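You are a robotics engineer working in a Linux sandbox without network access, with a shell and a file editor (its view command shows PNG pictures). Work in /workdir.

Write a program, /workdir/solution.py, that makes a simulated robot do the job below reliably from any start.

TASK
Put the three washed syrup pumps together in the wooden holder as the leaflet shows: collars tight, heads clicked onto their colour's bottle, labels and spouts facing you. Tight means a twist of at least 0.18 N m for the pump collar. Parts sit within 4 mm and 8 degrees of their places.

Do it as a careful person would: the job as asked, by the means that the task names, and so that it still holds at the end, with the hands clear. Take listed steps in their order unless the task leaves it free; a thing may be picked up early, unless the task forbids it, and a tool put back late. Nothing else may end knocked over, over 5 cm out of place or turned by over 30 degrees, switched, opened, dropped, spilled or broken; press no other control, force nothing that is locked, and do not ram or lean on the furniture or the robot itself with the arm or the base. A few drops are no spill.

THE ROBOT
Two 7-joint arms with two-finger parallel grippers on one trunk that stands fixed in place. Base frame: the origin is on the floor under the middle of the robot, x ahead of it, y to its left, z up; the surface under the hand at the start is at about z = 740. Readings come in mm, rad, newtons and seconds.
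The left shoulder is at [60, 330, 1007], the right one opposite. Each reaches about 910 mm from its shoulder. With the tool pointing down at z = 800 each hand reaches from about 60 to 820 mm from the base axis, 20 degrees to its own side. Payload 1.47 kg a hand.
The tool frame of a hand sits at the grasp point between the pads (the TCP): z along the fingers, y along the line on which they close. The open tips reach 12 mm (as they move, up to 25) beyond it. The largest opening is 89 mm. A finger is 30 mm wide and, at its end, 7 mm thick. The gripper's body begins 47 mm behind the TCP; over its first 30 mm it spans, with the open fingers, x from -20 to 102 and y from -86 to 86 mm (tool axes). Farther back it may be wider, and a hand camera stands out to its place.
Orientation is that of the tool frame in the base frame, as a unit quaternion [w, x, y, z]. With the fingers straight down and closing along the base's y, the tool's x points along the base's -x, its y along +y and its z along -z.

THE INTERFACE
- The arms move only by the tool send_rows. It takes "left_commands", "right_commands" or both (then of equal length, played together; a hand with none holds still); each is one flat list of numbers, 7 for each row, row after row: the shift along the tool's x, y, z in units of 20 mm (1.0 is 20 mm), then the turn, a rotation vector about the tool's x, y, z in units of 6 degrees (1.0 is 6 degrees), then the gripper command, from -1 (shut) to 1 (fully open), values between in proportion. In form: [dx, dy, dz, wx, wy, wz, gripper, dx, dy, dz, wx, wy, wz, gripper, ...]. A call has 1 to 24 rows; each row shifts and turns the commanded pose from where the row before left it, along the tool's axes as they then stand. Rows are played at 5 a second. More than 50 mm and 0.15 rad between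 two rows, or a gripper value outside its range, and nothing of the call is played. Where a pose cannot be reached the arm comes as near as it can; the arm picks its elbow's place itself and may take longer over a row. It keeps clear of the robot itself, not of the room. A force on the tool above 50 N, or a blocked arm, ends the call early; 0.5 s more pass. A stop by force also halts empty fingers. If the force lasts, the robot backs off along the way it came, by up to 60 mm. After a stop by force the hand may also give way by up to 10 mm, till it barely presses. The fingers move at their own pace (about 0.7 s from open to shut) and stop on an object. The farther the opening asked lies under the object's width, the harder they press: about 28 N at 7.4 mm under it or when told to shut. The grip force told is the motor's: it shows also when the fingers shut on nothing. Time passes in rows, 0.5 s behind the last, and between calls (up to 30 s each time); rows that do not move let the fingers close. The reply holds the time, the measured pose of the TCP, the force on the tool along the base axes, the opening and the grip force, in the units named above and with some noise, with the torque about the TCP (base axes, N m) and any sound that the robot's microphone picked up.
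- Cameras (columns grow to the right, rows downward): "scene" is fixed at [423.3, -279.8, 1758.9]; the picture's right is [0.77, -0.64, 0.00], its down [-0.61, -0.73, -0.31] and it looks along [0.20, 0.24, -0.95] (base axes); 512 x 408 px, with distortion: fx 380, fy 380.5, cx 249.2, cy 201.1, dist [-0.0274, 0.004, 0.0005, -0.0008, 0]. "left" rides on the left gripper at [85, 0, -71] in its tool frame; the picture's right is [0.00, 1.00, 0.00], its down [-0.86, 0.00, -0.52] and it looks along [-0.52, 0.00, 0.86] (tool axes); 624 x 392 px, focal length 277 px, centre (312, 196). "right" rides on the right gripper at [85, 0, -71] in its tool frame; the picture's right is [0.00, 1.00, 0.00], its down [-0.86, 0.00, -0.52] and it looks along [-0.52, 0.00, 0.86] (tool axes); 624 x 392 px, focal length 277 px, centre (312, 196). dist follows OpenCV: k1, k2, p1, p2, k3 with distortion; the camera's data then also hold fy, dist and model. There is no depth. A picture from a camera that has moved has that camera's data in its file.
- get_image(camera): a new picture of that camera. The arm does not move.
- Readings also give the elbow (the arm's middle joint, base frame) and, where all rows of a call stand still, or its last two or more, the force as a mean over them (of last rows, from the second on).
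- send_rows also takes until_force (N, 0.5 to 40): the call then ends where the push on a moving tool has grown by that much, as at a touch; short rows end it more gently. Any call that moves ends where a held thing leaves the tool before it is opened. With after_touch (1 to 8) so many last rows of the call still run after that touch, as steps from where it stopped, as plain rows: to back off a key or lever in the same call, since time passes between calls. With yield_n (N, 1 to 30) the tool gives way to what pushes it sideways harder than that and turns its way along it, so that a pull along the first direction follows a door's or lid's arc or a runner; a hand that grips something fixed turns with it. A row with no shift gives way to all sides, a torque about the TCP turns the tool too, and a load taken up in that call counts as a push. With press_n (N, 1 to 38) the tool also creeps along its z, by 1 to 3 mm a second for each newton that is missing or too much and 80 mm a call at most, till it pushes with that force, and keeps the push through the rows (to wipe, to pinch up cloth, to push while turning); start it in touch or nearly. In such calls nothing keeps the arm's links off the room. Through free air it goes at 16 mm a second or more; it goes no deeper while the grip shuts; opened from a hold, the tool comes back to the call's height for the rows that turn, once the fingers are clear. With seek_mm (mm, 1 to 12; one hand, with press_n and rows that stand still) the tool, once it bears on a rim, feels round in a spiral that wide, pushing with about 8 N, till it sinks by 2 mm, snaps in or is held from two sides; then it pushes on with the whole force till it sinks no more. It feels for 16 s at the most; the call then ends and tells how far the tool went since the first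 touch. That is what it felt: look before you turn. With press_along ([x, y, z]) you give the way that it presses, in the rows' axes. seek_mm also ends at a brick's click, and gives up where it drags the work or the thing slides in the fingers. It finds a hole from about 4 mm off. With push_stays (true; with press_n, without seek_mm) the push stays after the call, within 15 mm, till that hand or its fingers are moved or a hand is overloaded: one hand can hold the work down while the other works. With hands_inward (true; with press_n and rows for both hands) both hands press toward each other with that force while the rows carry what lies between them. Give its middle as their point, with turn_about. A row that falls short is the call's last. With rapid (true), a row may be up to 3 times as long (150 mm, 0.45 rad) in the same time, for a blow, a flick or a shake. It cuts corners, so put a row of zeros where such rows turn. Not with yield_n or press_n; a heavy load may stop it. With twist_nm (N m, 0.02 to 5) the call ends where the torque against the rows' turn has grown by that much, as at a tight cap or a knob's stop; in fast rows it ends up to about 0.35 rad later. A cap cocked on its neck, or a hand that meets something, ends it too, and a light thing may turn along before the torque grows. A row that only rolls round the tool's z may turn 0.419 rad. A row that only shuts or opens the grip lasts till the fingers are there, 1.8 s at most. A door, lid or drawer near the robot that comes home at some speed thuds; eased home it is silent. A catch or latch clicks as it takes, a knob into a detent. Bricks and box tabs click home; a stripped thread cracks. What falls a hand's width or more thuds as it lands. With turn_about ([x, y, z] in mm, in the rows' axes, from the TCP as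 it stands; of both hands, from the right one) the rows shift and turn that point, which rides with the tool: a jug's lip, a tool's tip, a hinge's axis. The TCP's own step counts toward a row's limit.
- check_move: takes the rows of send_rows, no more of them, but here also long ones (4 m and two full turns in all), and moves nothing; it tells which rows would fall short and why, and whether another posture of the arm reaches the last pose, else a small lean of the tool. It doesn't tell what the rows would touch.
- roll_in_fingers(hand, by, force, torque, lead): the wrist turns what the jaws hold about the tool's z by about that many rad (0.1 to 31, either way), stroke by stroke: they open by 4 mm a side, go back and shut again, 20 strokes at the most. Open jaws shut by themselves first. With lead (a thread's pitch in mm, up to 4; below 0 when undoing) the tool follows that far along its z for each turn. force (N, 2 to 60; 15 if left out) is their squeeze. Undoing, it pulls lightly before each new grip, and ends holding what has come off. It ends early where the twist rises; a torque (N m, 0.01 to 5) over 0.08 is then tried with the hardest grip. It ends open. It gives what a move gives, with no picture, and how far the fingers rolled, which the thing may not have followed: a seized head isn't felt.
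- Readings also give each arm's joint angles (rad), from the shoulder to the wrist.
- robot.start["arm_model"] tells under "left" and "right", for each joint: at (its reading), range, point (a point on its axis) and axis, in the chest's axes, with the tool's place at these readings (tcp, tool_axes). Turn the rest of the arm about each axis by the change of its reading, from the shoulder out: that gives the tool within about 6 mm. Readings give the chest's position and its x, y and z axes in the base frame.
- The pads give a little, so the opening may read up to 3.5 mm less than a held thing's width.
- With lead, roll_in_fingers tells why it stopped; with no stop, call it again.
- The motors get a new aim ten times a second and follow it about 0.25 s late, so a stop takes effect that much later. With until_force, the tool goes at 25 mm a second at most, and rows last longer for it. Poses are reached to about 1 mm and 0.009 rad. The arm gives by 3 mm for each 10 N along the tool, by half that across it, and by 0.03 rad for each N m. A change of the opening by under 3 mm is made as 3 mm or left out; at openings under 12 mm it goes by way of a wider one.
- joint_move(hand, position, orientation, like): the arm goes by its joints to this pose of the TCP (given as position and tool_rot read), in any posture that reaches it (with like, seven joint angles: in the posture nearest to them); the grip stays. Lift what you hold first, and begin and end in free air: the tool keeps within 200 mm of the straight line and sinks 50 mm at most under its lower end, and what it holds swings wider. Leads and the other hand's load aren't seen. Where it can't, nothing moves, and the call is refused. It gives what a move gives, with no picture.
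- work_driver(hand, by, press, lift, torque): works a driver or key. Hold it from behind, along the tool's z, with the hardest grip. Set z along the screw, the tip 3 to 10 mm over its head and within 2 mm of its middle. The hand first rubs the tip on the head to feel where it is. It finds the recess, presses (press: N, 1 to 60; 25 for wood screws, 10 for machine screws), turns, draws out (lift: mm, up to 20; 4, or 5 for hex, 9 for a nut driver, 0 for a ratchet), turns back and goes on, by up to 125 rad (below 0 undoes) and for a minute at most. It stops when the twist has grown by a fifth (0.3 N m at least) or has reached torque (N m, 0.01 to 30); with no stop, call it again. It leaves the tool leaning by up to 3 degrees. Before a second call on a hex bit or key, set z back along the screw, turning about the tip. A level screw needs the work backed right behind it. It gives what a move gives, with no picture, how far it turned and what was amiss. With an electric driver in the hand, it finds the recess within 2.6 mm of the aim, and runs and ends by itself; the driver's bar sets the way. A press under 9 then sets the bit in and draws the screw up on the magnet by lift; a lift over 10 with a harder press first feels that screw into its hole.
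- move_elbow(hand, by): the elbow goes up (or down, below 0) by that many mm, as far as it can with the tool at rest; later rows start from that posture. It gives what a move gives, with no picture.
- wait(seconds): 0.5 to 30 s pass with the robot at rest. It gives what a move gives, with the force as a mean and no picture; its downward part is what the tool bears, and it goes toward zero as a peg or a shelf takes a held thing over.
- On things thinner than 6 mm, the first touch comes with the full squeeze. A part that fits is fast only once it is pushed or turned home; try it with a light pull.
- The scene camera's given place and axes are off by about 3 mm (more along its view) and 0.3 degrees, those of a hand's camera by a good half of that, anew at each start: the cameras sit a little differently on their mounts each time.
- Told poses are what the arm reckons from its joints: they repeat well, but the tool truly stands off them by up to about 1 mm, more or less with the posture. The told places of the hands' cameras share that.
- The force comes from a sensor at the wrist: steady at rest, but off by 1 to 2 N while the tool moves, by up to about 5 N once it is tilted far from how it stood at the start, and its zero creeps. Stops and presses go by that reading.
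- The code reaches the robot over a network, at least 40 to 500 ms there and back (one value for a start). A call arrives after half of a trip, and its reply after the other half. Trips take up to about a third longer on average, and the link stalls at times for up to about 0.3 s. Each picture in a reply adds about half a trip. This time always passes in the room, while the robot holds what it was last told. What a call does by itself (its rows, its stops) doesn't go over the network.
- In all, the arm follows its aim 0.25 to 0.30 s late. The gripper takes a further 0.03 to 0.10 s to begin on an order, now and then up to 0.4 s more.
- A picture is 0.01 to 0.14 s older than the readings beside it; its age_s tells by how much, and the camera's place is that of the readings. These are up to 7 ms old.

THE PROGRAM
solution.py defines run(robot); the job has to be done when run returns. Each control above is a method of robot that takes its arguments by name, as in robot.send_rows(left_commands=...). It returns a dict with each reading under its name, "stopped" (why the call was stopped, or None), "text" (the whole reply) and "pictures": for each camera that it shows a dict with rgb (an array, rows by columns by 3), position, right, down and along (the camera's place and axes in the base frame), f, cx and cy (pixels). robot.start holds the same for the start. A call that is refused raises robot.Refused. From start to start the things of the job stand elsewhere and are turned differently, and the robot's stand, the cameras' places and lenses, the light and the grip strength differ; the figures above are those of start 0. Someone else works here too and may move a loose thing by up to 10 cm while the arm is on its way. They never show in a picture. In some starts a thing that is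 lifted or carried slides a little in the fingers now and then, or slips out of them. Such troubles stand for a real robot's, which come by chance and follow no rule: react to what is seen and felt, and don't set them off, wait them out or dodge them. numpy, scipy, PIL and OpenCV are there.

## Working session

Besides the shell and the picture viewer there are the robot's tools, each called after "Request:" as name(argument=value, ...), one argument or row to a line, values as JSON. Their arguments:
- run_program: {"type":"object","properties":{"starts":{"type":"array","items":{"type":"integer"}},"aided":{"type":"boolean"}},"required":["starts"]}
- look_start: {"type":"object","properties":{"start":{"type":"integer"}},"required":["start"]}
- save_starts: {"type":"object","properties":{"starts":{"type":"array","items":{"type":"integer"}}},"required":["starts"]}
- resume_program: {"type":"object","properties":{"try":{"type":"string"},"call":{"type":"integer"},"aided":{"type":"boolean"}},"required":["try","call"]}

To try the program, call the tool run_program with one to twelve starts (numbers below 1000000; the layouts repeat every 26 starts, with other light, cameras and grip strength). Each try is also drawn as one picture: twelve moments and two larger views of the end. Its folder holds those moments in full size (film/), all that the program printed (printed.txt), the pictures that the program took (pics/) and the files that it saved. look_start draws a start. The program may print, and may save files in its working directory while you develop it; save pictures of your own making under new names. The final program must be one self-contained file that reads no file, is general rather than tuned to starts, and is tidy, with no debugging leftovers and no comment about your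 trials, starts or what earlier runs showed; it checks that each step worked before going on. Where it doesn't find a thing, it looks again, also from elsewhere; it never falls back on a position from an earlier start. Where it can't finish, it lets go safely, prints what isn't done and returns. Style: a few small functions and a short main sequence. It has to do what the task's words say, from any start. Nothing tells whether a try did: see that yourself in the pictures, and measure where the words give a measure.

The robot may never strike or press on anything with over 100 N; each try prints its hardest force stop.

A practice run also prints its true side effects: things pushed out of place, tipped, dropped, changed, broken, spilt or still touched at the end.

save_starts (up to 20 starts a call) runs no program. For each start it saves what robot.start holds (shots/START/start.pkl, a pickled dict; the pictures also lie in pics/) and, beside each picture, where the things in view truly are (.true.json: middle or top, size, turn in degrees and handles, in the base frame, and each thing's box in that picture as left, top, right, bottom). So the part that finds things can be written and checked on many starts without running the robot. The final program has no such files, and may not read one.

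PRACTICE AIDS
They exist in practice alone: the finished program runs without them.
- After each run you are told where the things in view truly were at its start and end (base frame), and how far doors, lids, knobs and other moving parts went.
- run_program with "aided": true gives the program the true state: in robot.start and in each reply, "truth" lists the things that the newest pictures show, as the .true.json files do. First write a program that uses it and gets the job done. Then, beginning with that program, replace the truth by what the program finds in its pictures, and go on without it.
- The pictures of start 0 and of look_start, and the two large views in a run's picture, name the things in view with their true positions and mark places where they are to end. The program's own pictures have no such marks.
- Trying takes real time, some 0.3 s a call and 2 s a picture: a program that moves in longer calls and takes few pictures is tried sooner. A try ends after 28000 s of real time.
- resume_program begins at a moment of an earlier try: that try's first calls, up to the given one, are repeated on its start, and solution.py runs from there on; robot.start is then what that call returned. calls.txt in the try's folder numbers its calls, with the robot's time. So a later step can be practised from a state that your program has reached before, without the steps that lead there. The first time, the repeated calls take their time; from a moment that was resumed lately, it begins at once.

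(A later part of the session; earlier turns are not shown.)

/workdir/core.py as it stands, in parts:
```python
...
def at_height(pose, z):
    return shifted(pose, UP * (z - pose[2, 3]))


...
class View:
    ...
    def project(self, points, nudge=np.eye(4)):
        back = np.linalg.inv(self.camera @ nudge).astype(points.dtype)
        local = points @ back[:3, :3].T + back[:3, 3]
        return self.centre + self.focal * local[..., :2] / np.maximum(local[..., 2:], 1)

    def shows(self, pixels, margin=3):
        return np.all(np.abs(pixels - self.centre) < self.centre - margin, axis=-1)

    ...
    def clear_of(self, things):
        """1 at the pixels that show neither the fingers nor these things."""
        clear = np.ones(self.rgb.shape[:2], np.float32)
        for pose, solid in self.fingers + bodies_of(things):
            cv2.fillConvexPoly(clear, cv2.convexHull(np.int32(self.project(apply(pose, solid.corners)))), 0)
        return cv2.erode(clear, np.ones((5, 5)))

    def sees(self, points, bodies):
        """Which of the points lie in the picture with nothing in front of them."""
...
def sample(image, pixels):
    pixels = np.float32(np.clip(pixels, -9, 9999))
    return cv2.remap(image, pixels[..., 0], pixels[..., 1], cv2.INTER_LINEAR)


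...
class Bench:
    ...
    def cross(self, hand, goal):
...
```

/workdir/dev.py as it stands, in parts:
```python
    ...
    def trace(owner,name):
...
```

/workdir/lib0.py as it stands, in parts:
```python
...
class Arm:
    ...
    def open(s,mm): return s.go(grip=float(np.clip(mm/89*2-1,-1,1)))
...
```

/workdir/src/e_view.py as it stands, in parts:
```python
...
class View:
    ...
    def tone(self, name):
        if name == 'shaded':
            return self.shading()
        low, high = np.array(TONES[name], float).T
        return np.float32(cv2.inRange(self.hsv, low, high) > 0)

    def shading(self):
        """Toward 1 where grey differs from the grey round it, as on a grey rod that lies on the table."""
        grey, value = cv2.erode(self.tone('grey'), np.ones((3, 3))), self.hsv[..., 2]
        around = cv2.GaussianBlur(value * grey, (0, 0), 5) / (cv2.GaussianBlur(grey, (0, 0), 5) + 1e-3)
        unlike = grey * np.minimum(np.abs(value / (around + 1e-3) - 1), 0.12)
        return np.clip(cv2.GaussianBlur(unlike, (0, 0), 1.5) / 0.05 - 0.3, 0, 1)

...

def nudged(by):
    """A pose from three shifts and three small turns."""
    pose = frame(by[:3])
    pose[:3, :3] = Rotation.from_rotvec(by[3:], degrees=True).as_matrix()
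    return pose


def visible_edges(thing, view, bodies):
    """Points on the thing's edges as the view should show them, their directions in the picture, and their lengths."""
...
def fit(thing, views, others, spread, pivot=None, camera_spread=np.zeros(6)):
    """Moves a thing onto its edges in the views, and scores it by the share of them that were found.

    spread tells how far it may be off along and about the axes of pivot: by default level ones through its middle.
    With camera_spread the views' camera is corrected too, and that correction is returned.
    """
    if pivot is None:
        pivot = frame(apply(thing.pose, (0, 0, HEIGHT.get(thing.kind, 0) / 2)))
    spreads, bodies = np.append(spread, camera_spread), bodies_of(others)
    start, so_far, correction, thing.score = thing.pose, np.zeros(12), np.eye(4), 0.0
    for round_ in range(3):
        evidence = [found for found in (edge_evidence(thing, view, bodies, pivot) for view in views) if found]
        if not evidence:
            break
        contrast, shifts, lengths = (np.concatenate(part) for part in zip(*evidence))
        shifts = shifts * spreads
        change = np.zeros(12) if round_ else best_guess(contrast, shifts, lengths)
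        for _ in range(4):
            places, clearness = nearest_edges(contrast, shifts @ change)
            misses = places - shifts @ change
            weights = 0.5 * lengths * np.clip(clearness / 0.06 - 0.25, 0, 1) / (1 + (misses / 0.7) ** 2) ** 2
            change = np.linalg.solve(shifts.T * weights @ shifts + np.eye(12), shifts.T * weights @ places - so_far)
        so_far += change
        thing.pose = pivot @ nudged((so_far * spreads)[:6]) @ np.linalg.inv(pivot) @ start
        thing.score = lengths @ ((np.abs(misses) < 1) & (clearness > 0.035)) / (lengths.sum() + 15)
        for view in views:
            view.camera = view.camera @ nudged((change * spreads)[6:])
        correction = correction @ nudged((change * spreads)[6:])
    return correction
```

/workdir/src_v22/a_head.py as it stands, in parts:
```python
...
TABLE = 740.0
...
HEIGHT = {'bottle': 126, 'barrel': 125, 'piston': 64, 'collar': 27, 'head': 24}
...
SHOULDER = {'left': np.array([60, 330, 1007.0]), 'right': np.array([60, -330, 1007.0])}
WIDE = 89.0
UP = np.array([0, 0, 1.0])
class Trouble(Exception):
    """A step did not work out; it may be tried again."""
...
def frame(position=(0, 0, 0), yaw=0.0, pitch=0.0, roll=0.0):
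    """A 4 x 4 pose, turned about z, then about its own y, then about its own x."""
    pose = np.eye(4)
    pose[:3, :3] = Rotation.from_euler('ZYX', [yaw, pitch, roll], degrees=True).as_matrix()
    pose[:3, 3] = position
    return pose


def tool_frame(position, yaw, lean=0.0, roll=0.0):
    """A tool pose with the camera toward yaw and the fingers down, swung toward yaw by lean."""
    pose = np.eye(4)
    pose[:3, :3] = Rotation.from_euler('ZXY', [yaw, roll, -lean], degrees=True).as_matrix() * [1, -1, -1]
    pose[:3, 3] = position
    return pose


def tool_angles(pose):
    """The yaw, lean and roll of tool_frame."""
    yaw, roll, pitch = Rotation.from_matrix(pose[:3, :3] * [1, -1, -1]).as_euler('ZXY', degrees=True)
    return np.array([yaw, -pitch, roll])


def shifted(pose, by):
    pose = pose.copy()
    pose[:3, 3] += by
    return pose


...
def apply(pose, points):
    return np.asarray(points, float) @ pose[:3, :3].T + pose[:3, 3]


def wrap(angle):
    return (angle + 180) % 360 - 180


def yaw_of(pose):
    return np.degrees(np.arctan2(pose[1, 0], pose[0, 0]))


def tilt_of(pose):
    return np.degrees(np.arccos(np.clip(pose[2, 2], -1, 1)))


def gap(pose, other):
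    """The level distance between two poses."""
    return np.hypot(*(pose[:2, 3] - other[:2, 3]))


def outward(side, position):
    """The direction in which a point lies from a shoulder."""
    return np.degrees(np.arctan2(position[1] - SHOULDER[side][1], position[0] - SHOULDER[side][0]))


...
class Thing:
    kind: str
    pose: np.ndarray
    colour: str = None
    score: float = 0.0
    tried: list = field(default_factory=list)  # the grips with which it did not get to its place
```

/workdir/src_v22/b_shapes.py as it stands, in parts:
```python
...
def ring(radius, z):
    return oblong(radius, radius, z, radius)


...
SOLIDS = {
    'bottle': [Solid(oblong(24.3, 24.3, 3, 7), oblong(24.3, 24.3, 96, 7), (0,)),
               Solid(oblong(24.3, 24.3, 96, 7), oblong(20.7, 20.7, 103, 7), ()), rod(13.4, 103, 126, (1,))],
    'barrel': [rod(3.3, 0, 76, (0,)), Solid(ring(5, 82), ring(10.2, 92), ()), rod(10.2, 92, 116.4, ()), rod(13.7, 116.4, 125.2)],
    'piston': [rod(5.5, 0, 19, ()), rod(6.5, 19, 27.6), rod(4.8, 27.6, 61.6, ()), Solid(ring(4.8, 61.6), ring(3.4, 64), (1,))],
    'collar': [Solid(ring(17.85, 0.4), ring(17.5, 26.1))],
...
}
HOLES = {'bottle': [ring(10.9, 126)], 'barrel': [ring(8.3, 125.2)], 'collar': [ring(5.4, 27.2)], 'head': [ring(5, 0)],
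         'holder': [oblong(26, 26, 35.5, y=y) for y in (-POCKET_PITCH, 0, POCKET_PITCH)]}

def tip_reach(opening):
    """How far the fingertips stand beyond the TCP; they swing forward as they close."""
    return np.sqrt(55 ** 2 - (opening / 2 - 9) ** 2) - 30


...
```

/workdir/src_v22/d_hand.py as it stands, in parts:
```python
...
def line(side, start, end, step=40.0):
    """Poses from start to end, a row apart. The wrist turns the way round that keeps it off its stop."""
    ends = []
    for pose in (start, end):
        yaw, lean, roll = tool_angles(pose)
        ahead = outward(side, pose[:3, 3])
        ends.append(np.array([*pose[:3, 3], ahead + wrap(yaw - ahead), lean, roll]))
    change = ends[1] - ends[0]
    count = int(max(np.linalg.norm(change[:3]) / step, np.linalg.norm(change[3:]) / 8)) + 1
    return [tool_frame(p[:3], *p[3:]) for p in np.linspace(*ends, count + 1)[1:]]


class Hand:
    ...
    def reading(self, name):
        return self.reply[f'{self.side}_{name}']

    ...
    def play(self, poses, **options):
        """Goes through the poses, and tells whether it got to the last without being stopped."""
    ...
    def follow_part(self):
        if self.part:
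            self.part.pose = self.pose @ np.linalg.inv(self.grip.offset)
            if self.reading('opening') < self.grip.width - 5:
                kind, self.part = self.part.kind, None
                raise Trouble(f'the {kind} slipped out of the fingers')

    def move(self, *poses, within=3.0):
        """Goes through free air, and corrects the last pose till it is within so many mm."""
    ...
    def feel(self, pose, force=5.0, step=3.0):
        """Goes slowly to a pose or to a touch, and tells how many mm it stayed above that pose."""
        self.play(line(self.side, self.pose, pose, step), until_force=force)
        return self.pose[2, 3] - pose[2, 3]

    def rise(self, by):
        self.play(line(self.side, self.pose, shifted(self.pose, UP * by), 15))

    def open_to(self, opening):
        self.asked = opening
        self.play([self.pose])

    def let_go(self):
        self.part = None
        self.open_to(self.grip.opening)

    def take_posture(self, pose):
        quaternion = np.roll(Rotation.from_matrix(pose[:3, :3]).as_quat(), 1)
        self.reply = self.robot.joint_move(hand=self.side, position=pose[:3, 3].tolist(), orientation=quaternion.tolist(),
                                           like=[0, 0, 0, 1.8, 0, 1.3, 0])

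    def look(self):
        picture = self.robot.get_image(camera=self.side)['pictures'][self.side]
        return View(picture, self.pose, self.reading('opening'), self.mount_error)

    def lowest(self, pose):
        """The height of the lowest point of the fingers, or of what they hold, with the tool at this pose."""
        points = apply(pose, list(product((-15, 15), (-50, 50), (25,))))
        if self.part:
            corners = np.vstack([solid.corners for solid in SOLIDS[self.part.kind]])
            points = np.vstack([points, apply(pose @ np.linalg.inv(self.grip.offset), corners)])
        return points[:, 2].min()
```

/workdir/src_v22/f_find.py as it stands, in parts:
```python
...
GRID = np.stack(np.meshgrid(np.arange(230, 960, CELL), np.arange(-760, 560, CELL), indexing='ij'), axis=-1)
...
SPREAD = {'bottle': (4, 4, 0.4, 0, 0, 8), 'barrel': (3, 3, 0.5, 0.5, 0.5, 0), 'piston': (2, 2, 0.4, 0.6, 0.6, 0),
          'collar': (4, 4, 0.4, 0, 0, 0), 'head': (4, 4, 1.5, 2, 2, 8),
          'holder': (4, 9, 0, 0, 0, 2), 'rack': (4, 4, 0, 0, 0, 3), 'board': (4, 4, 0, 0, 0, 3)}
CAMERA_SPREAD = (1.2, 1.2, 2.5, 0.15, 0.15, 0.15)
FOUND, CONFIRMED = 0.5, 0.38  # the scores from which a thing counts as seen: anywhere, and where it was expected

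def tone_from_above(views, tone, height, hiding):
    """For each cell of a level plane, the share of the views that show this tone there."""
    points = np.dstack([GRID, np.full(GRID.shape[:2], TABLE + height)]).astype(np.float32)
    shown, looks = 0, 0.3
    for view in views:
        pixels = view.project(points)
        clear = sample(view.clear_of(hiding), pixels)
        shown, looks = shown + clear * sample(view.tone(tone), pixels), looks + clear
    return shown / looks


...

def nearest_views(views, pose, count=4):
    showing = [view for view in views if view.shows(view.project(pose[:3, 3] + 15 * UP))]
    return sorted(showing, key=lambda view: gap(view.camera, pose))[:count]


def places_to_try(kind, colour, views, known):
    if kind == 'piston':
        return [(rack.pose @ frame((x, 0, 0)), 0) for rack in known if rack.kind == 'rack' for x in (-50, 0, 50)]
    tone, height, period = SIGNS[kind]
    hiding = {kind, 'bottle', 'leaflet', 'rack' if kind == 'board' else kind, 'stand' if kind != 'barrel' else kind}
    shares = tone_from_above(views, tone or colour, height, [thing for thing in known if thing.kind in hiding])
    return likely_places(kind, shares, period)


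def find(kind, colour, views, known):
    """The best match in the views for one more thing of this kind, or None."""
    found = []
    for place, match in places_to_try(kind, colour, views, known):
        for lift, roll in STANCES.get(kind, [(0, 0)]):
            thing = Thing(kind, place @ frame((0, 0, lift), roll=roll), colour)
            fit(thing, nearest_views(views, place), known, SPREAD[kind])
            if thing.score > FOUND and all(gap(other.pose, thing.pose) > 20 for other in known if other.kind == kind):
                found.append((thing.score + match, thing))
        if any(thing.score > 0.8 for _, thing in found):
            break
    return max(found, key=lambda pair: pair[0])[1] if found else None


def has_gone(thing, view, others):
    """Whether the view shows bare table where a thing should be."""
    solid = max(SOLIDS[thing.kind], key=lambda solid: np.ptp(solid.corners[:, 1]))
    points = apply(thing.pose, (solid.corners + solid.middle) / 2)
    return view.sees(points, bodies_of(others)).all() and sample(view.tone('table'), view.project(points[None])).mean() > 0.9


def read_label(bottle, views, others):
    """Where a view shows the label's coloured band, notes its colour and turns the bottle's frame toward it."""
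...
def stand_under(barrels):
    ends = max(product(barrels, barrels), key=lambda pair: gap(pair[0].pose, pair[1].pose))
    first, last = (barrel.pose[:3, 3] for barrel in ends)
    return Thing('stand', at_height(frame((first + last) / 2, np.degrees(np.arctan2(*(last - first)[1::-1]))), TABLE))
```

View /workdir/v/a.png

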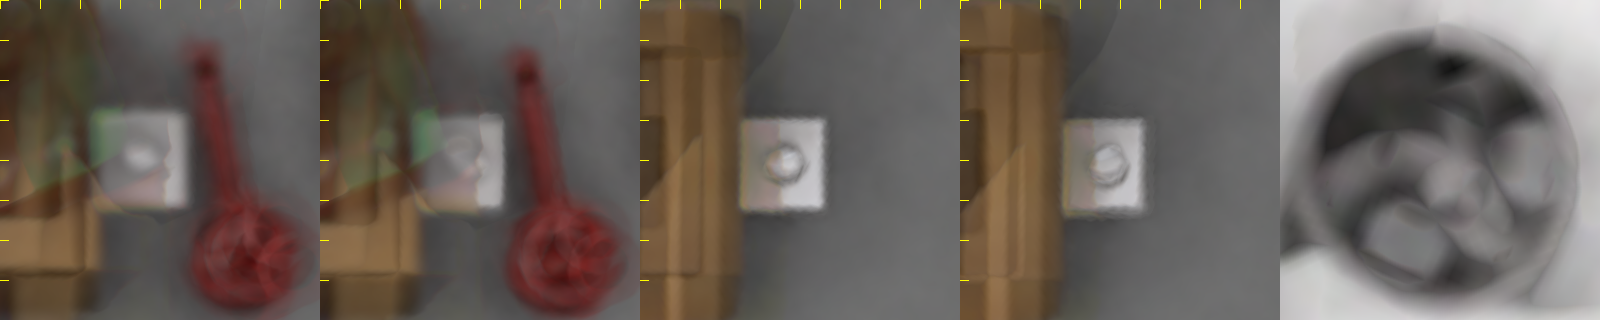

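```bash
cd /workdir; python - <<'EOF'
def sub(p,a,b):
    s=open(p).read();assert s.count(a)==1,(p,a,s.count(a));open(p,'w').write(s.replace(a,b))
# ---- head
sub('src/a_head.py','''def gap(pose, other):''','''def is_upright(pose):
    return tilt_of(pose) < 10


def gap(pose, other):''')
sub('src/a_head.py','''did not get to its place

''','''did not get to its place

    @property
    def middle(self):
        return apply(self.pose, UP * HEIGHT.get(self.kind, 0) / 2)

    @property
    def corners(self):
        return apply(self.pose, np.vstack([solid.corners for solid in SOLIDS[self.kind]]))
''')
sub('src/a_head.py','''def shifted(pose, by):''','''def nudged(by):
    """A pose from three shifts and a rotation vector."""
    pose = frame(by[:3])
    pose[:3, :3] = Rotation.from_rotvec(by[3:], degrees=True).as_matrix()
    return pose


def shifted(pose, by):''')
sub('src/e_view.py','''def nudged(by):
    """A pose from three shifts and three small turns."""
    pose = frame(by[:3])
    pose[:3, :3] = Rotation.from_rotvec(by[3:], degrees=True).as_matrix()
    return pose


''','')
sub('src/e_view.py','''        pivot = frame(apply(thing.pose, (0, 0, HEIGHT.get(thing.kind, 0) / 2)))''','''        pivot = frame(thing.middle)''')
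sub('src/e_view.py','''        """Toward 1 where grey differs from the grey round it, as on a grey rod that lies on the table."""
        grey, value = cv2.erode(self.tone('grey'), np.ones((3, 3))), self.hsv[..., 2]
        around = cv2.GaussianBlur(value * grey, (0, 0), 5) / (cv2.GaussianBlur(grey, (0, 0), 5) + 1e-3)
        unlike = grey * np.minimum(np.abs(value / (around + 1e-3) - 1), 0.12)
        return np.clip(cv2.GaussianBlur(unlike, (0, 0), 1.5) / 0.05 - 0.3, 0, 1)''','''        """Toward 1 where a thin grey thing stands out: by its shading on the grey table, or as dark on white."""
        grey, value = cv2.erode(self.tone('grey'), np.ones((3, 3))), np.ascontiguousarray(self.hsv[..., 2])
        around = cv2.GaussianBlur(value * grey, (0, 0), 6) / (cv2.GaussianBlur(grey, (0, 0), 6) + 1e-3)
        unlike = grey * np.minimum(np.abs(value / (around + 1e-3) - 1), 0.12)
        on_white = cv2.morphologyEx(self.tone('white'), cv2.MORPH_CLOSE, np.ones((25, 25))) * self.tone('grey')
        return np.clip(cv2.GaussianBlur(unlike, (0, 0), 1.5) / 0.05 - 0.3, on_white, 1)''')
sub('src/b_shapes.py',"""'collar': [ring(5.4, 27.2)], 'head': [ring(5, 0)],
         'holder'""","""'collar': [ring(5.4, 27.2), ring(15.3, 0.3)],
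         'head': [ring(5, 0)], 'holder'""")
EOF
cat > src/c_room.py <<'EOF'


# ---------------------------------------------------------------- clearance and reach

# Upright blocks that cover each thing: middle x and y, half length, half width, corner radius, top.
BLOCKS = {
    'bottle': [(0, 0, 25, 25, 6, 103), (0, 0, 14, 14, 14, 126)],
    'barrel': [(0, 0, 14, 14, 14, 125)],
    'piston': [(0, 0, 6, 6, 6, 64)],
    'collar': [(0, 0, 18, 18, 18, 27)],
    'head': [(0, 0, 13, 13, 13, 24), (30, 0, 20, 3.5, 3.5, 21)],
    'holder': [(0, 0, 38, 135, 0, 36), (0, 0, 12, 157, 0, 3)],
    'stand': [(0, 0, 86, 26, 0, 130), (0, 0, 86, 41, 0, 3)],
    'rack': [(0, 0, 80, 25, 0, 24)],
    'board': [(0, 0, 85, 25, 0, 12)] + [(x, 0, 5, 5, 5, 32) for x in (-58, 0, 58)],
    'leaflet': [(125, 0, 125, 232, 0, 100)] + [(172 + 12 * k, 0, 150 - 12 * k, 216, 0, 140 + 40 * k) for k in range(8)],
}
TABLE_BLOCK = (0, 0, 0, 2000, 2000, 0, TABLE + 1.5)


def blocks_of(things):
    """Rows of x, y, yaw (rad), half length, half width, corner radius, top."""
    rows = []
    for thing in things:
        if is_upright(thing.pose):
            for x, y, *size, top in BLOCKS[thing.kind]:
                middle = apply(thing.pose, (x, y, top))
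                rows.append((*middle[:2], np.radians(yaw_of(thing.pose)), *size, middle[2]))
        else:
            for corners in (apply(thing.pose, solid.corners) for solid in SOLIDS[thing.kind]):
                middle, size, yaw = cv2.minAreaRect(np.float32(corners[:, :2]))
                rows.append((*middle, np.radians(yaw), *np.divide(size, 2), 0, corners[:, 2].max()))
    return np.reshape(rows, (-1, 7))


def distances(points, blocks):
    """From each point to each block; below 0 inside."""
    x, y, yaw, length, width, corner, top = blocks.T
    dx, dy = points[:, :1] - x, points[:, 1:2] - y
    u = np.abs(dx * np.cos(yaw) + dy * np.sin(yaw)) - length + corner
    v = np.abs(dy * np.cos(yaw) - dx * np.sin(yaw)) - width + corner
    beside = np.hypot(np.maximum(u, 0), np.maximum(v, 0)) + np.minimum(np.maximum(u, v), 0) - corner
    above = points[:, 2:] - top
    return np.hypot(np.maximum(beside, 0), np.maximum(above, 0)) + np.minimum(np.maximum(beside, above), 0)


def finger_balls(opening):
    """Balls (x, y, z, radius) in the tool frame that cover the fingers."""
    y, tip = opening / 2, tip_reach(opening)
    one = [(x, y + 3.5, tip - 4, 4) for x in (-11, -4, 4, 11)]
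    one += [(x, y + 6.5, tip - back, 7) for x in (-9, 0, 9) for back in (15, 27, 39)]
    one += [(0, y + 9 + 27 * k, (tip - 48) * (1 - k) - 58 * k, 10) for k in (0, 0.33, 0.67, 1)]
    return np.array([(x, s * y, z, r) for x, y, z, r in one for s in (-1, 1)])


BODY_BALLS = np.array(
    [(x, y, -57, 11) for x in (-11, 11) for y in (-44, -22, 0, 22, 44)]
    + [(0, y, -80, 27) for y in (-30, 0, 30)] + [(0, y, z, 36) for y in (-18, 18) for z in (-110, -135)]
    + [(0, 0, z, 42) for z in (-170, -210, -255)] + [(93, 0, -80, 25), (66, 0, -105, 10)]
    + [(-51, y, z, 9) for y in (-11, 0, 11) for z in (-89, -102, -116)] + [(-37, 0, -94, 14), (0, -46, -172, 14)])


def wrist_of(side, pose):
    """Where the wrist joint stands, and the direction from the tool's axis to it."""
    along, behind = pose[:3, 2], pose[:3, 3] - 247 * pose[:3, 2]
    inward = (SHOULDER[side] - behind) * [1, 1, 0]
    inward -= along * (inward @ along)
    inward /= np.linalg.norm(inward)
    return behind + 76 * inward, inward


def reach_left(side, pose):
    """How much farther the arm could stretch; below 0 where the pose is out of its reach."""
    wrist, inward = wrist_of(side, pose)
    span = np.linalg.norm(wrist - SHOULDER[side])
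    if pose[:3, 0] @ inward > np.cos(np.radians(14)) or span < 190:
        return -1.0
    return 646 - span


def clearance(side, pose, opening, blocks, own):
    """The least room round the hand and wrist. The fingers may come close to what they stand over or are to grip."""
    fingers = finger_balls(opening)
    points = apply(pose, fingers[:, :3])
    beside = blocks[blocks[:, 6] > np.min(points[:, 2] - fingers[:, 3])]
    room = np.min(distances(points, beside) - fingers[:, 3:], initial=99)
    wrist, inward = wrist_of(side, pose)
    across = np.cross(inward, pose[:3, 2])
    points = np.vstack([apply(pose, BODY_BALLS[:, :3]), wrist + 45 * across, wrist - 45 * across])
    radii = np.append(BODY_BALLS[:, 3], [52, 52])
    to_own = np.min(distances(points, own) - radii[:, None])
    return min(room, np.min(distances(points, blocks) - radii[:, None]), 4 * to_own)


def travel_height(things):
    """The height over which nothing stands in the way."""
    return np.max(blocks_of(thing for thing in things if thing.kind in HEIGHT)[:, 6], initial=TABLE + 139) + 18


# ---------------------------------------------------------------- ways to hold a part

AROUND = np.arange(0, 360, 15)
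# Near each part's top: how far down its axis the pads reach, and its width there.
NEAR_TOP = {'bottle': (70, 49), 'barrel': (117, 27), 'piston': (34, 10), 'collar': (4, 35.5), 'head': (4, 26)}
# Near its foot, which leaves the top to the other hand: how far up its axis the pads reach, and its width there.
NEAR_FOOT = {'bottle': (55, 49), 'barrel': (112, 20.5), 'piston': (30, 13), 'collar': (11, 35.5), 'head': (9.5, 17.5)}
# The same for other places at which a lying part can be shifted.
ELSEWHERE = {'bottle': [(95, 49), (136, 27)], 'barrel': [(45, 6.6), (75, 6.6), (147, 27)], 'piston': [(22, 11), (60, 10), (80, 10)],
             'collar': [(28, 35.5), (46, 35.5)], 'head': []}


def offset_from_above(point, yaw, lean, width):
    """The tool pose whose pads reach down to the given point, with the upright line over it well between them."""
    pose = tool_frame((0, 0, 0), yaw, lean)
    corner = apply(pose, (-11 * np.sign(lean + 1e-6), 0, tip_reach(width) - 4)) - 4 * UP
    inset = np.sign(lean + 1e-6) * np.interp(abs(lean), [0, 40, 60], [11, 0, -3])
    return shifted(pose, point - corner - inset * frame(yaw=yaw)[:3, 0])


def offset_from_side(limit, depth, yaw, lean, width):
    """The tool pose whose pads reach up the axis to a limit, and past the axis by a depth where they lie across it."""
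    pose = tool_frame((0, 0, 0), 0, lean)
    corner = apply(pose, (15 * np.sign(lean), 0, tip_reach(width)))
    past = np.interp(abs(lean), [90, 135, 180], [depth, 0, -15])
    limit -= (10 + depth) * max(0, 1 / np.tan(np.radians(min(abs(lean), 90))))
    return frame(yaw=yaw) @ shifted(pose, (past * np.sign(lean), 0, limit) - corner)


def top_holds(part, leans, for_fitting):
    """Holds with which a part can be stood upright: the tool's pose in the part's frame, the width, and a cost."""
    depth, width = NEAR_TOP[part.kind]
    places = [((0, 0, depth), width, AROUND[::6] if part.kind == 'bottle' else AROUND, 0)]
    if part.kind == 'head':
        places = [((0, 0, depth), width, (off, off + 180), abs(off) / 5) for off in (0, -14, 14, -26, 26)]
    if not for_fitting:
        places += {'bottle': [((0, 0, 108), 27, AROUND, 6)],
                   'head': [((35, 0, 9), 6.2, (0, 180), 12), ((18, 0, 3), 62.5, (-90, 90), 25)]}.get(part.kind, [])
    return [(offset_from_above(point, yaw, lean, width), width, cost)
            for point, width, yaws, cost in places for yaw, lean in product(yaws, leans) if tilt_of(part.pose) < 50]


def side_holds(part, for_hand_over):
    """The same for a part that has fallen over."""
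    places, leans = [NEAR_FOOT[part.kind]], [-90, -110, -135, -150, -165, -180]
    if not for_hand_over:
        places, leans = places + ELSEWHERE[part.kind], leans + [-70, 70, 90, 110, 135, 155]
    yaws = AROUND[::6] if part.kind == 'bottle' else AROUND + np.degrees(np.arctan2(part.pose[2, 1], part.pose[2, 0]))
    return [(offset_from_side(limit, depth, yaw, lean, width), width, cost)
            for (limit, width), (depth, cost), yaw, lean in product(places, ((9, 0), (6, 3), (3.5, 6)), yaws, leans)]


# ---------------------------------------------------------------- choosing a grip

HANDY = 25  # the cost up to which a part is fitted from where it stands
TOP_HEAVY = ('barrel', 'piston')  # these don't stand on the table


@dataclass
class Grip:
    """A way to hold a part: the tool's pose in the part's frame, and the width between the pads."""
    side: str
    offset: np.ndarray
    width: float
    opening: float
    cost: float = 0.0


class Site:
    """A part among the other things."""

    def __init__(self, part, others):
        stack = [t for t in others if t.kind in HEIGHT and is_upright(t.pose) and gap(t.pose, part.pose) < 8]
        self.part, self.rise = part, travel_height(others) - part.corners[:, 2].min()
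        self.blocks = np.vstack([TABLE_BLOCK, blocks_of(t for t in others if t not in stack)])
        self.own = blocks_of([part, *stack])

    def awkwardness(self, side, pose, opening):
        """What it costs to bring a hand down to a pose here and to lift the part; infinite where that can't be done."""
        yaw, lean, roll = tool_angles(pose)
        askew = abs(wrap(yaw - outward(side, pose[:3, 3])))
        if not -51 < lean < 63 or abs(roll) > 31 or (abs(lean) > 25 and askew > 110 - lean):
            return np.inf
        stretch = min(reach_left(side, pose), reach_left(side, shifted(pose, UP * self.rise)))
        if stretch < 0 or (room := clearance(side, pose, opening, self.blocks, self.own)) < 3:
            return np.inf
        return 2 * max(0, 16 - room) + 0.3 * max(0, 30 - stretch) + 0.03 * askew + 0.15 * max(0, askew - 140) + 0.3 * abs(roll)

    def cost_of(self, grip, turn=0):
        return self.awkwardness(grip.side, self.part.pose @ frame(yaw=turn) @ grip.offset, grip.opening)

    def best_turn(self, grip):
        """The least cost of a grip here, and the turn of the part that gives it. Only round parts may be turned."""
        turns = (0,) if self.part.kind in ('bottle', 'head') else range(0, 360, 20)
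        return min((self.cost_of(grip, turn), turn) for turn in turns)

    def grips(self, holds, sides=tuple(SHOULDER)):
        """Those of the holds with which the part can be lifted, the best first."""
        grips = []
        for offset, width, cost in holds:
            slant = 180 - tilt_of(self.part.pose @ offset)
            failed = sum(np.trace(offset[:3, :3].T @ tried.offset[:3, :3]) > 2.8 for tried in self.part.tried)
            for side, (spare, narrow) in product(sides if slant < 63 else (), ((20, 0), (11, 8))):
                grips.append(Grip(side, offset, width, min(width + spare, WIDE)))
                grips[-1].cost = self.cost_of(grips[-1]) + cost + narrow + 0.3 * slant + 12 * failed
        return sorted((grip for grip in grips if grip.cost < np.inf), key=lambda grip: grip.cost)

    def carrying_grips(self):
        return self.grips(top_holds(self.part, (0, -10, 10, -20, 20, 30, 40, 50, 60), for_fitting=False))

    def hand_over_grips(self):
        return self.grips(side_holds(self.part, for_hand_over=True), ['left'])


def fitting_grip(part, seat, others):
    """The best grip of the right hand that takes a part from where it stands to its seat, or None."""
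    holds = top_holds(part, (0, -10, 10, -20, 20, 30) if part.kind in TOP_HEAVY else (0,), for_fitting=True)
    grips, there = Site(part, others).grips(holds, ['right'])[:16], Site(Thing(part.kind, seat), others)
    for grip in grips:
        grip.cost += there.best_turn(grip)[0]
    return min((grip for grip in grips if grip.cost < np.inf), key=lambda grip: grip.cost, default=None)


def taking_grip(kind, giving):
    """The grip with which the right hand takes a part from the left: above the left's pads, and across them."""
    yaw, (depth, width) = tool_angles(giving.offset)[0], NEAR_TOP[kind]
    yaw = 180 * round((yaw - 135) / 180) if kind == 'head' else yaw - 90
    return Grip('right', offset_from_above(UP * max(depth, NEAR_FOOT[kind][0] + 4), yaw, 0, width), width, width + 20)


def free_spots(things, near):
    """Places on the table that the right hand reaches from above, the roomy and near ones first."""
    holder = next(t for t in things if t.kind == 'holder')
    spots = np.array([(x, y, TABLE + 1) for x in range(330, 740, 25) for y in holder.pose[1, 3] + np.arange(-500, 500, 25)])
    room = distances(spots, blocks_of(things)).min(axis=1)
    usable = (room > 45) & (np.linalg.norm(spots - SHOULDER['right'], axis=1) < 690)
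    order = np.argsort(0.1 * np.linalg.norm(spots - near, axis=1)[usable] - np.minimum(room[usable], 95))
    return (spots[usable][order] - UP)[:36:3]


def plan_standing(part, grip, seat, others, later):
    """The cost and pose of a free spot on which a part so held can be stood, to be fitted from there later on."""
    best = (np.inf, None)
    for spot, turn in product(free_spots(later, part.middle), (0, -30, 30, -60, 60, -90, 90)):
        moved = Thing(part.kind, frame(spot, outward(grip.side, spot) + turn - tool_angles(grip.offset)[0]))
        cost = Site(moved, others).cost_of(grip)
        if cost < best[0] and (then := fitting_grip(moved, seat, later)) and cost + then.cost < best[0]:
            best = (cost + then.cost, moved.pose)
            if best[0] < 15:
                break
    return best


def plan_laying(part, grip, others):
    """A pose in which a fallen part so held can be laid down, for the left hand to hand it over from there; or None."""
    tilt, level = tilt_of(part.pose), np.cross(UP, part.pose[:3, 2])
    flat = nudged((0, 0, 0, *level / np.linalg.norm(level) * ((180 if tilt > 135 else 90) - tilt))) @ part.pose
    for spot, turn in product(free_spots(others, (420, 100, TABLE)), (0, 45, -45, 90, -90, 135, -135, 180)):
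        moved = Thing(part.kind, frame(yaw=turn - tool_angles(flat @ grip.offset)[0]) @ flat)
        moved.pose = shifted(moved.pose, spot - (*moved.middle[:2], moved.corners[:, 2].min()))
        site = Site(moved, others)
        if site.cost_of(grip) < HANDY and distances(moved.corners, blocks_of(others)).min() > 15:
            if any(then.cost < HANDY for then in site.hand_over_grips()):
                return moved.pose
    return None


def plan_relay(part, seat, others, later):
    """A grip for a part, and the pose in which to set it down; that is None where it is to be handed over."""
    site = Site(part, others)
    for grip in site.carrying_grips()[:40:4] if part.kind not in TOP_HEAVY else []:
        cost, pose = plan_standing(part, grip, seat, others, [part, *later])
        if cost < HANDY:
            return grip, pose
    if not is_upright(part.pose):
        handing, shifting = site.hand_over_grips(), site.grips(side_holds(part, for_hand_over=False))
        if handing and handing[0].cost < shifting[0].cost + 20:
            return handing[0], None
        for grip in shifting[:20:4]:
            if (pose := plan_laying(part, grip, others)) is not None:
                return grip, pose
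    raise Trouble(f'there is no way to take the {part.kind}')
EOF
```

```text
(no output)
```

```bash
cd /workdir; sed -i 's/others, \[part, \*later\])/others, later)/' src/c_room.py; cat > src/f_findb.py <<'EOF'


# ---------------------------------------------------------------- finding a part that lies anyhow

# For each kind: its tone, and what else shows that tone.
LIKENESS = {'bottle': ('brown', ()), 'barrel': ('white', ('stand', 'rack', 'board')), 'piston': ('shaded', ('barrel', 'collar', 'stand')),
            'collar': ('black', ()), 'head': (None, ('bottle',))}


def likeness(kind, colour, known):
    """A kind's tone, and the known things that could be mistaken for it."""
    tone, alike = LIKENESS[kind]
    return tone or colour, [thing for thing in known if thing.kind in (kind, 'leaflet', *alike)]


def toned_places(kind, colour, views, known, near):
    """Guesses at a part's place, where the views agree that they show its tone; those near a given point come first."""
    heights, (tone, hiding) = (6, 14, 25, 38, 52, 70, 135, 170), likeness(kind, colour, known)
    shares = np.array([cv2.GaussianBlur(shares ** 2, (0, 0), 2) for shares in tone_from_above(views, tone, heights, hiding)])
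    best = shares.max(axis=0) / (1 + np.sum((GRID - near[:2]) ** 2, axis=-1) / 300 ** 2)
    for _ in range(8):
        cell = np.unravel_index(np.argmax(best), best.shape)
        if best[cell] > 0.08:
            height = heights[np.argmax(shares[:, cell[0], cell[1]])]
            yield Thing(kind, frame((*GRID[cell], TABLE + height - HEIGHT[kind] / 2)), colour)
        best[np.linalg.norm(GRID - GRID[cell], axis=-1) < 40] = 0


class Cover:
    """Tells how much of a part's body would lie on its tone in some views."""

    def __init__(self, part, views, known):
        tone, hiding = likeness(part.kind, part.colour, known)
        masks = [np.where(view.clear_of(hiding), view.tone(tone), np.float32(0.3)) for view in views]
        self.masks = [0.7 * cv2.GaussianBlur(mask, (0, 0), 1) + 0.3 * cv2.GaussianBlur(mask, (0, 0), 8) for mask in masks]
        self.part, self.views, self.dice = part, views, np.random.default_rng(0)
        solids = SOLIDS[part.kind]
        low, high = np.hstack([0.85 * solid.ends[:, self.dice.integers(36, size=48 // len(solids))]
                               + 0.15 * solid.ends.mean(axis=1, keepdims=True) for solid in solids])
        self.body = low + self.dice.random((len(low), 1)) * (high - low)

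    def of(self, points):
        return np.mean([sample(mask, view.project(np.float32(points))) for view, mask in zip(self.views, self.masks)], axis=(0, 2))

    def best_poses(self, count=200):
        """Where random walks toward more cover end, the best first. They begin at the part's middle, turned anyhow."""
        half = UP * HEIGHT[self.part.kind] / 2
        turns, middles = Rotation.random(count, self.dice).as_matrix(), np.tile(self.part.middle, (count, 1))
        covers = np.zeros(count)
        for scale in np.geomspace(1, 0.05, 140):
            turn = Rotation.from_rotvec(self.dice.normal(0, 0.4 * scale, (count, 3))).as_matrix() @ turns
            middle, points = middles + self.dice.normal(0, 9 * scale, (count, 3)), (self.body - half) @ turn.transpose(0, 2, 1)
            middle[:, 2] = np.maximum(middle[:, 2], TABLE + 1 - points[..., 2].min(axis=1))
            cover = self.of(points + middle[:, None])
            better = cover > covers
            turns[better], middles[better], covers[better] = turn[better], middle[better], cover[better]
        return [nudged((*middles[k], *Rotation.from_matrix(turns[k]).as_rotvec(degrees=True))) @ frame(-half)
                for k in np.argsort(-covers)]


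def differ(kind, pose, other):
    marks = [(0, 0, 0), (0, 0, HEIGHT[kind])] + [(40, 0, 18)] * (kind == 'head')
    return np.linalg.norm(apply(pose, marks) - apply(other, marks), axis=1).max() > 10


def settle(thing):
    """Puts a part that seems to touch the table right on it."""
    if thing.corners[:, 2].min() < TABLE + 3 and thing.kind in HEIGHT:
        if is_upright(thing.pose) and thing.kind not in TOP_HEAVY:
            thing.pose = frame((*thing.middle[:2], TABLE), yaw_of(thing.pose))
        elif not is_upright(thing.pose):
            thing.pose = shifted(thing.pose, UP * (TABLE - thing.corners[:, 2].min()))


def match_near(guess, views, known, tries=4):
    """The best match in the views for a part that lies anyhow near a guess, with its merit."""
    kind, cover, poses, matches = guess.kind, Cover(guess, views, known), [], [(0, Thing(guess.kind, guess.pose))]
    for pose in [guess.pose] + cover.best_poses():
        if len(poses) < 2 * tries and all(differ(kind, pose, other) for other in poses):
            poses += [pose, pose @ frame(UP * HEIGHT[kind], roll=180)]
    for thing in (Thing(kind, pose, guess.colour) for pose in poses):
        for _ in range(2):
            fit(thing, views, known, (3, 3, 3, 6, 6, 6))
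        sunk = distances(thing.middle[None], np.vstack([TABLE_BLOCK, blocks_of(known)])).min() < 0
        if all(np.linalg.norm(other.middle - thing.middle) > 12 for other in known if other.kind == kind):
            matches.append((thing.score + cover.of(apply(thing.pose, cover.body)[None])[0] - 0.3 * sunk, thing))
    return max(matches, key=lambda match: match[0])


def viewpoints(part, others):
    """A hand, and poses from which it sees a part close by and from several sides."""
    side, site, poses = min(SHOULDER, key=lambda side: np.linalg.norm(SHOULDER[side] - part.middle)), Site(part, others), []
    for quarter in outward(side, part.middle) + np.array([-120, -40, 40, 120]):
        choices = []
        for turn, lean, distance in product((0, -25, 25), (0, 20, 40, 55), (170, 210, 260, 310)):
            pose = tool_frame((0, 0, 0), quarter + turn, lean)
            pose = shifted(pose, part.middle - apply(pose, np.array([85, 0, -71]) + distance * np.array([-0.52, 0, 0.86])))
            if distance > 1.8 * HEIGHT[part.kind]:
                choices.append((2 * site.awkwardness(side, pose, WIDE) + distance / 5 + lean / 3 + abs(turn) / 10, pose))
        poses += [pose for cost, pose in sorted(choices, key=lambda choice: choice[0])[:1] if cost < np.inf]
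    return side, poses
EOF
python - <<'EOF'
def sub(p,a,b):
    s=open(p).read();assert s.count(a)==1,(p,a,s.count(a));open(p,'w').write(s.replace(a,b))
p='src/f_find.py'
sub(p,'''def tone_from_above(views, tone, height, hiding):
    """For each cell of a level plane, the share of the views that show this tone there."""
    points = np.dstack([GRID, np.full(GRID.shape[:2], TABLE + height)]).astype(np.float32)
    shown, looks = 0, 0.3
    for view in views:
        pixels = view.project(points)
        clear = sample(view.clear_of(hiding), pixels)
        shown, looks = shown + clear * sample(view.tone(tone), pixels), looks + clear
    return shown / looks
''','''def tone_from_above(views, tone, heights, hiding):
    """For each cell of level planes at these heights, the share of the views that show this tone there."""
    points = np.vstack([np.dstack([GRID, np.full(GRID.shape[:2], TABLE + height)]) for height in heights]).astype(np.float32)
    shown, looks = 0, 0.3
    for view in views:
        pixels = view.project(points)
        clear = sample(view.clear_of(hiding), pixels)
        shown, looks = shown + clear * sample(view.tone(tone), pixels), looks + clear
    return np.split(shown / looks, len(heights))
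''')
sub(p,'''    shares = tone_from_above(views, tone or colour, height, [thing''','''    shares, = tone_from_above(views, tone or colour, [height], [thing''')
sub(p,'''def nearest_views(views, pose, count=4):
    showing = [view for view in views if view.shows(view.project(pose[:3, 3] + 15 * UP))]
    return sorted(showing, key=lambda view: gap(view.camera, pose))[:count]''','''def nearest_views(views, point, count=4):
    showing = [view for view in views if view.sees(point[None], [])[0]]
    return sorted(showing, key=lambda view: np.hypot(*(view.eye - point)[:2]))[:count]''')
sub(p,'nearest_views(views, place), known','nearest_views(views, thing.middle), known')
sub(p,'''CAMERA_SPREAD =''','''FALLEN_SPREAD = (3, 3, 1, 2, 2, 5)
CAMERA_SPREAD =''')
p='src/d_hand.py'
sub(p,'''    change = ends[1] - ends[0]
''','''    if abs(wrap(ends[1][3] - ends[0][3])) < 10:
        ends[1][3] = ends[0][3] + wrap(ends[1][3] - ends[0][3])
    change = ends[1] - ends[0]
''')
sub(p,'''        """Goes slowly to a pose or to a touch, and tells how many mm it stayed above that pose."""
        self.play(line(self.side, self.pose, pose, step), until_force=force)
        return self.pose[2, 3] - pose[2, 3]

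    def rise(self, by):
        self.play(line(self.side, self.pose, shifted(self.pose, UP * by), 15))
''','''        """Goes slowly to a pose or to a touch, and tells by how many mm it stayed short of that pose."""
        way = (pose - self.pose)[:3, 3]
        self.play(line(self.side, self.pose, pose, step), until_force=force)
        return (pose - self.pose)[:3, 3] @ way / np.linalg.norm(way)

    def rise(self, by):
        """Goes up; along the axis of a held part, if that leans as in a hole."""
        way = self.part.pose[:3, 2] if self.part and tilt_of(self.part.pose) < 50 else UP
        self.play(line(self.side, self.pose, shifted(self.pose, way * by), 15))
''')
sub(p,'''    def let_go(self):''','''    def close_on(self, part, grip):
        """Feels its way to the grip, which stands open a little short of the part, and shuts it."""
        self.grip, goal = grip, part.pose @ grip.offset
        if self.feel(goal, step=5) > 3:
            raise Trouble(f'the fingers met something on their way to the {part.kind}')
        self.open_to(0)
        if abs(self.reading('opening') - grip.width) > 4:
            raise Trouble(f'the fingers missed the {part.kind}')
        self.part, self.origin = part, part.pose
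        part.pose = shifted(part.pose, goal[:3, 1] * (goal[:3, 1] @ (self.pose - goal)[:3, 3]))
        grip.offset = np.linalg.inv(part.pose) @ self.pose

    def let_go(self):''')
sub(p,'''like=[0, 0, 0, 1.8, 0, 1.3, 0])
''','''like=[0, 0, 0, 1.8, 0, 1.3, 0])
        self.follow_part()
''')
sub(p,'''        """The height of the lowest point of the fingers, or of what they hold, with the tool at this pose."""
        points = apply(pose, list(product((-15, 15), (-50, 50), (25,))))
        if self.part:
            corners = np.vstack([solid.corners for solid in SOLIDS[self.part.kind]])
            points = np.vstack([points, apply(pose @ np.linalg.inv(self.grip.offset), corners)])
''','''        """The height of the lowest point of the hand, or of what it holds, with the tool at this pose."""
        points = apply(pose, [*product((-15, 15), (-50, 50), (25,)), (112, 0, -60)])
        if self.part:
            points = np.vstack([points, Thing(self.part.kind, pose @ np.linalg.inv(self.grip.offset)).corners])
''')
EOF
cat > src/g_bench.py <<'EOF'


# ---------------------------------------------------------------- the table and what stands on it

PARK = {'left': tool_frame((300, 500, 1080), 35), 'right': tool_frame((300, -500, 1080), -35)}
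MEETING = frame((450, 0, 1100), 90, -65)  # a part's pose as it passes from hand to hand, its x toward the left one
LOOKOUTS = {'left': [(400, 290), (560, 350), (700, 290), (700, 50), (560, 110), (400, 50)],
            'right': [(400, -440), (560, -500), (700, -440), (700, -190), (560, -250), (400, -190)]}
INVENTORY = [(kind, None, 3 if kind in HEIGHT else 1) for kind in ('barrel', 'bottle', 'rack', 'board', 'piston', 'collar')]
INVENTORY += [('head', colour, 1) for colour in COLOURS]


class Bench:
    """What is known of the things on the table, and the hands that work there."""

    def __init__(self, robot):
        self.hands = {side: Hand(robot, side) for side in SHOULDER}
        self.left, self.right = self.hands.values()
        self.things, self.holder, self.last_seen = [], None, {}
        self.pumps = {colour: [] for colour in COLOURS}
        self.lookouts = cycle([(0, 0, 0), (-45, 60, 25), (-45, -60, -25)])

    def others(self, thing):
        return [other for other in self.things if other is not thing]

    def fitted(self):
        return [part for pump in self.pumps.values() for part in pump]

    def loose(self, *kinds):
        return [thing for thing in self.things if thing.kind in kinds and thing not in self.fitted()]

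    def missing(self):
        return [(kind, colour) for kind, colour, count in INVENTORY
                for _ in range(count - sum(t.kind == kind and colour in (None, t.colour) for t in self.things))]

    def seat(self, kind, colour):
        """Where a part belongs, with its label or spout toward the robot."""
        pocket = self.holder.pose @ frame((0, POCKET_PITCH * (1 - COLOURS.index(colour)), 0), yaw=180)
        return at_height(pocket, SEAT[kind])

    def open_seats(self, kind):
        return {colour: self.seat(kind, colour) for colour, pump in self.pumps.items() if len(pump) == KINDS.index(kind)}

    # ------------------------------------------------------------ getting about

    def travel(self, hand, goal):
        """Brings a hand over a pose, high enough to pass over everything, with the other hand out of its way."""
        for other in self.hands.values():
            if other is not hand and gap(other.pose, PARK[other.side]) > 30:
                self.cross(other, PARK[other.side])
        self.cross(hand, goal)

    def cross(self, hand, goal):
        top = travel_height(self.others(hand.part))
        start, end = (shifted(pose, UP * max(0, top - hand.lowest(pose))) for pose in (hand.pose, goal))
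        hub = SHOULDER[hand.side] + 400 * frame(yaw=outward(hand.side, start[:3, 3] / 2 + end[:3, 3] / 2))[:3, 0]
        between = [shifted(pose, (hub - pose[:3, 3]) * [1, 1, 0]) for pose in (start, end)]
        direct = min(reach_left(hand.side, pose) for pose in line(hand.side, start, end)) >= -1
        try:
            hand.move(start, *([] if direct else between), end)
        except Short:
            hand.play(line(hand.side, hand.pose, shifted(hand.pose, 70 * UP)))
            hand.take_posture(shifted(between[1], 70 * UP))
            hand.move(end)

    # ------------------------------------------------------------ looking

    def look_over(self):
        """Views of the whole table, from other places than the last time."""
        (dx, dy, yaw), views = next(self.lookouts), []
        for side, hand in self.hands.items():
            hand.asked = WIDE
            for x, y in LOOKOUTS[side]:
                self.travel(hand, tool_frame((x + dx, y + dy, 1000), yaw, 31))
                views.append(hand.look())
        return views

    def calibrate(self, views):
        """Finds the empty holder, and corrects by it both cameras and the views that they took."""
        if not (holder := find('holder', None, views, [])):
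            raise Trouble('the holder is not to be seen')
        self.things, close = [holder, Thing('leaflet', holder.pose @ frame((255, 0, 0)))], []
        for yaw in (-100, 0, 90, 170):
            self.travel(self.right, tool_frame(holder.pose[:3, 3], yaw))
            close.append(self.right.look())
        self.right.mount_error = fit(holder, close, [], (2, 3, 0, 0, 0, 0.5), camera_spread=CAMERA_SPREAD)
        left = views[:len(LOOKOUTS['left'])]
        for view in views[len(left):]:
            view.camera = view.camera @ self.right.mount_error
        self.left.mount_error = fit(holder, left, [], np.zeros(6), camera_spread=CAMERA_SPREAD)
        self.holder = holder
        return close

    def find_standing(self, views):
        """Adds those of the missing things that stand as such things do. Parts that were lost are left to search."""
        for kind, colour in self.missing():
            if kind not in self.last_seen and (thing := find(kind, colour, views, self.things)):
                self.things.append(thing)
            if len(self.loose('barrel')) == 3 and not self.loose('stand') and not self.last_seen:
                self.things.append(stand_under(self.loose('barrel')))

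    def search(self, kind, colour, views):
        """Seeks a part that may lie anyhow, by a close look wherever the views hint at it."""
        near = self.last_seen.get(kind, self.holder.pose[:3, 3])
        guesses = [find(kind, colour, views, self.things), *toned_places(kind, colour, views, self.things, near)]
        guesses += [Thing(kind, seat, colour) for seat in self.open_seats(kind).values()]
        hints = [match_near(guess, seen, self.things) for guess in filter(None, guesses) if (seen := nearest_views(views, guess.middle, 5))]
        examined = []
        for _, hint in sorted(hints, key=lambda hint: -hint[0]):
            if len(examined) < 4 and all(np.linalg.norm(hint.middle - other.middle) > 25 and merit < SURE for merit, other in examined):
                examined.append((self.examine(hint, nearest_views(views, hint.middle, 2)), hint))
        merit, part = max(examined, key=lambda match: match[0], default=(0, None))
        if merit > LIKELY:
            self.things.append(part)

    def examine(self, part, views=()):
        """Looks at a part from all round to learn how it lies, and tells the merit of that match."""
        others, views = self.others(part), list(views)
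        side, poses = viewpoints(part, others)
        hand = self.hands[side]
        for pose in poses:
            hand.asked = WIDE
            self.travel(hand, shifted(pose, UP))
            hand.feel(pose, step=10)
            views.append(hand.look())
        merit, match = match_near(part, views, others, tries=6) if views else (0, part)
        part.pose, part.colour, part.score = match.pose, part.colour if part.kind == 'head' else None, match.score
        settle(part)
        return merit

    def survey(self):
        """Looks over the table, forgets what is no longer in its place, and seeks all that is missing."""
        views = self.look_over()
        close = [] if self.holder else self.calibrate(views)
        for thing in self.loose('rack', 'board', *HEIGHT):
            if thing.lost or not self.confirm(thing, nearest_views(views, thing.middle)):
                self.things.remove(thing)
                self.last_seen.update({thing.kind: thing.middle} if thing.kind in HEIGHT else {})
        self.find_standing(views)
        if self.missing():
            views += self.look_over()
            self.find_standing(views)
        for kind, colour in self.missing():
            if kind in HEIGHT:
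                self.search(kind, colour, views)
        for bottle in self.loose('bottle'):
            read_label(bottle, views + close, self.others(bottle))

    def confirm(self, thing, views, spread=None):
        """Tells whether the views show a thing about where it is thought to be, and corrects its pose by them."""
        seen, upright = Thing(thing.kind, thing.pose, thing.colour), is_upright(thing.pose)
        fit(seen, views, self.others(thing), spread or (SPREAD[thing.kind] if upright else FALLEN_SPREAD))
        if not upright:
            settle(seen)
        if seen.score > CONFIRMED:
            thing.pose = seen.pose
        return seen.score > CONFIRMED

    def see_again(self, thing, views, spread=None):
        if not self.confirm(thing, views, spread):
            thing.lost = True
            raise Trouble(f'the {thing.kind} is not where it was')

    def check_around(self, view):
        for thing in self.loose('bottle', 'collar', 'head'):
            if gap(thing.pose, view.camera) < 300 and has_gone(thing, view, self.others(thing)):
                raise Trouble(f'a {thing.kind} has been moved')

    def see_held(self, hand, view, doubt=1):
        """Corrects the grip by how the held part shows, since it may have slid or swung in the fingers."""
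        part, level = hand.part, frame(apply(hand.pose, (0, 0, 12)), tool_angles(hand.pose)[0])
        swing = {'piston': 0.5, 'head': 2.5}.get(part.kind, 1)
        seen = Thing(part.kind, part.pose, part.colour)
        fit(seen, [view], [], (0.5 * doubt, 0.3, 5, 0.3, swing * doubt, 3 if part.kind == 'head' else 0.3), pivot=level)
        if seen.score > FOUND:
            part.pose, hand.grip.offset = seen.pose, np.linalg.inv(seen.pose) @ hand.pose

    # ------------------------------------------------------------ handling

    def take(self, part, grip):
        """Looks at a part from high up and from close by, and grips it."""
        hand = self.hands[grip.side]
        hand.asked = WIDE
        part.tried.append(grip)
        self.travel(hand, part.pose @ grip.offset)
        far = hand.look()
        self.check_around(far)
        self.see_again(part, [far])
        across = (part.pose @ grip.offset)[:3, 1]
        above = (UP - across * across[2]) * (part.corners[:, 2].max() + 10 - hand.lowest(part.pose @ grip.offset))
        hand.asked = grip.opening
        if hand.pose[2, 3] > shifted(part.pose @ grip.offset, above)[2, 3] + 15:
            hand.move(shifted(part.pose @ grip.offset, above))
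            near = hand.look()
            self.see_again(part, [near])
            self.see_again(part, [far, near])
        hand.move(shifted(part.pose @ grip.offset, above), within=0.6)
        part.lost = True
        hand.close_on(part, grip)
        part.lost = False

    def set_down(self, hand, pose):
        part = hand.part
        self.travel(hand, pose @ hand.grip.offset)
        self.see_held(hand, hand.look())
        hand.move(at_height(pose @ hand.grip.offset, hand.pose[2, 3]), within=0.6)
        if hand.feel(shifted(pose @ hand.grip.offset, UP * -4), force=4, step=5) > 20:
            raise Trouble(f'something is in the way of the {part.kind}')
        hand.let_go()
        part.pose = at_height(part.pose, pose[2, 3])

    def hand_over(self):
        """The left hand passes a part that it holds by the foot to the right one, which then holds it upright."""
        left, right, part = self.left, self.right, self.left.part
        self.travel(left, PARK['left'])
        self.see_held(left, left.look(), doubt=3)
        grip = taking_grip(part.kind, left.grip)
        right.open_to(grip.opening)
        try:
            left.take_posture(MEETING @ frame(yaw=-tool_angles(left.grip.offset)[0]) @ left.grip.offset)
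            right.take_posture(part.pose @ grip.offset @ frame(-100 * UP))
            right.move(part.pose @ grip.offset @ frame(-45 * UP), within=0.6)
            right.close_on(part, grip)
            left.let_go()
            right.origin = frame(free_spots(self.others(part), MEETING[:3, 3])[0], -tool_angles(grip.offset)[0])
        finally:
            self.part_hands()
        self.see_held(right, right.look(), doubt=3)

    def part_hands(self):
        for hand in (self.left, self.right):
            if not hand.part:
                hand.open_to(max(hand.asked, hand.reading('opening') + 10))
        for hand in (self.left, self.right):
            hand.move(hand.pose @ frame(-70 * UP))
        for hand in (self.right, self.left):
            hand.take_posture(PARK[hand.side])

    def free_hands(self):
        """Puts back what a hand still holds, or else opens it where it is."""
        for hand in self.hands.values():
            if hand.part:
                self.set_down(hand, hand.origin)
            elif hand.grip and hand.asked < hand.grip.opening:
                hand.let_go()
EOF
```

```text
(no output)
```

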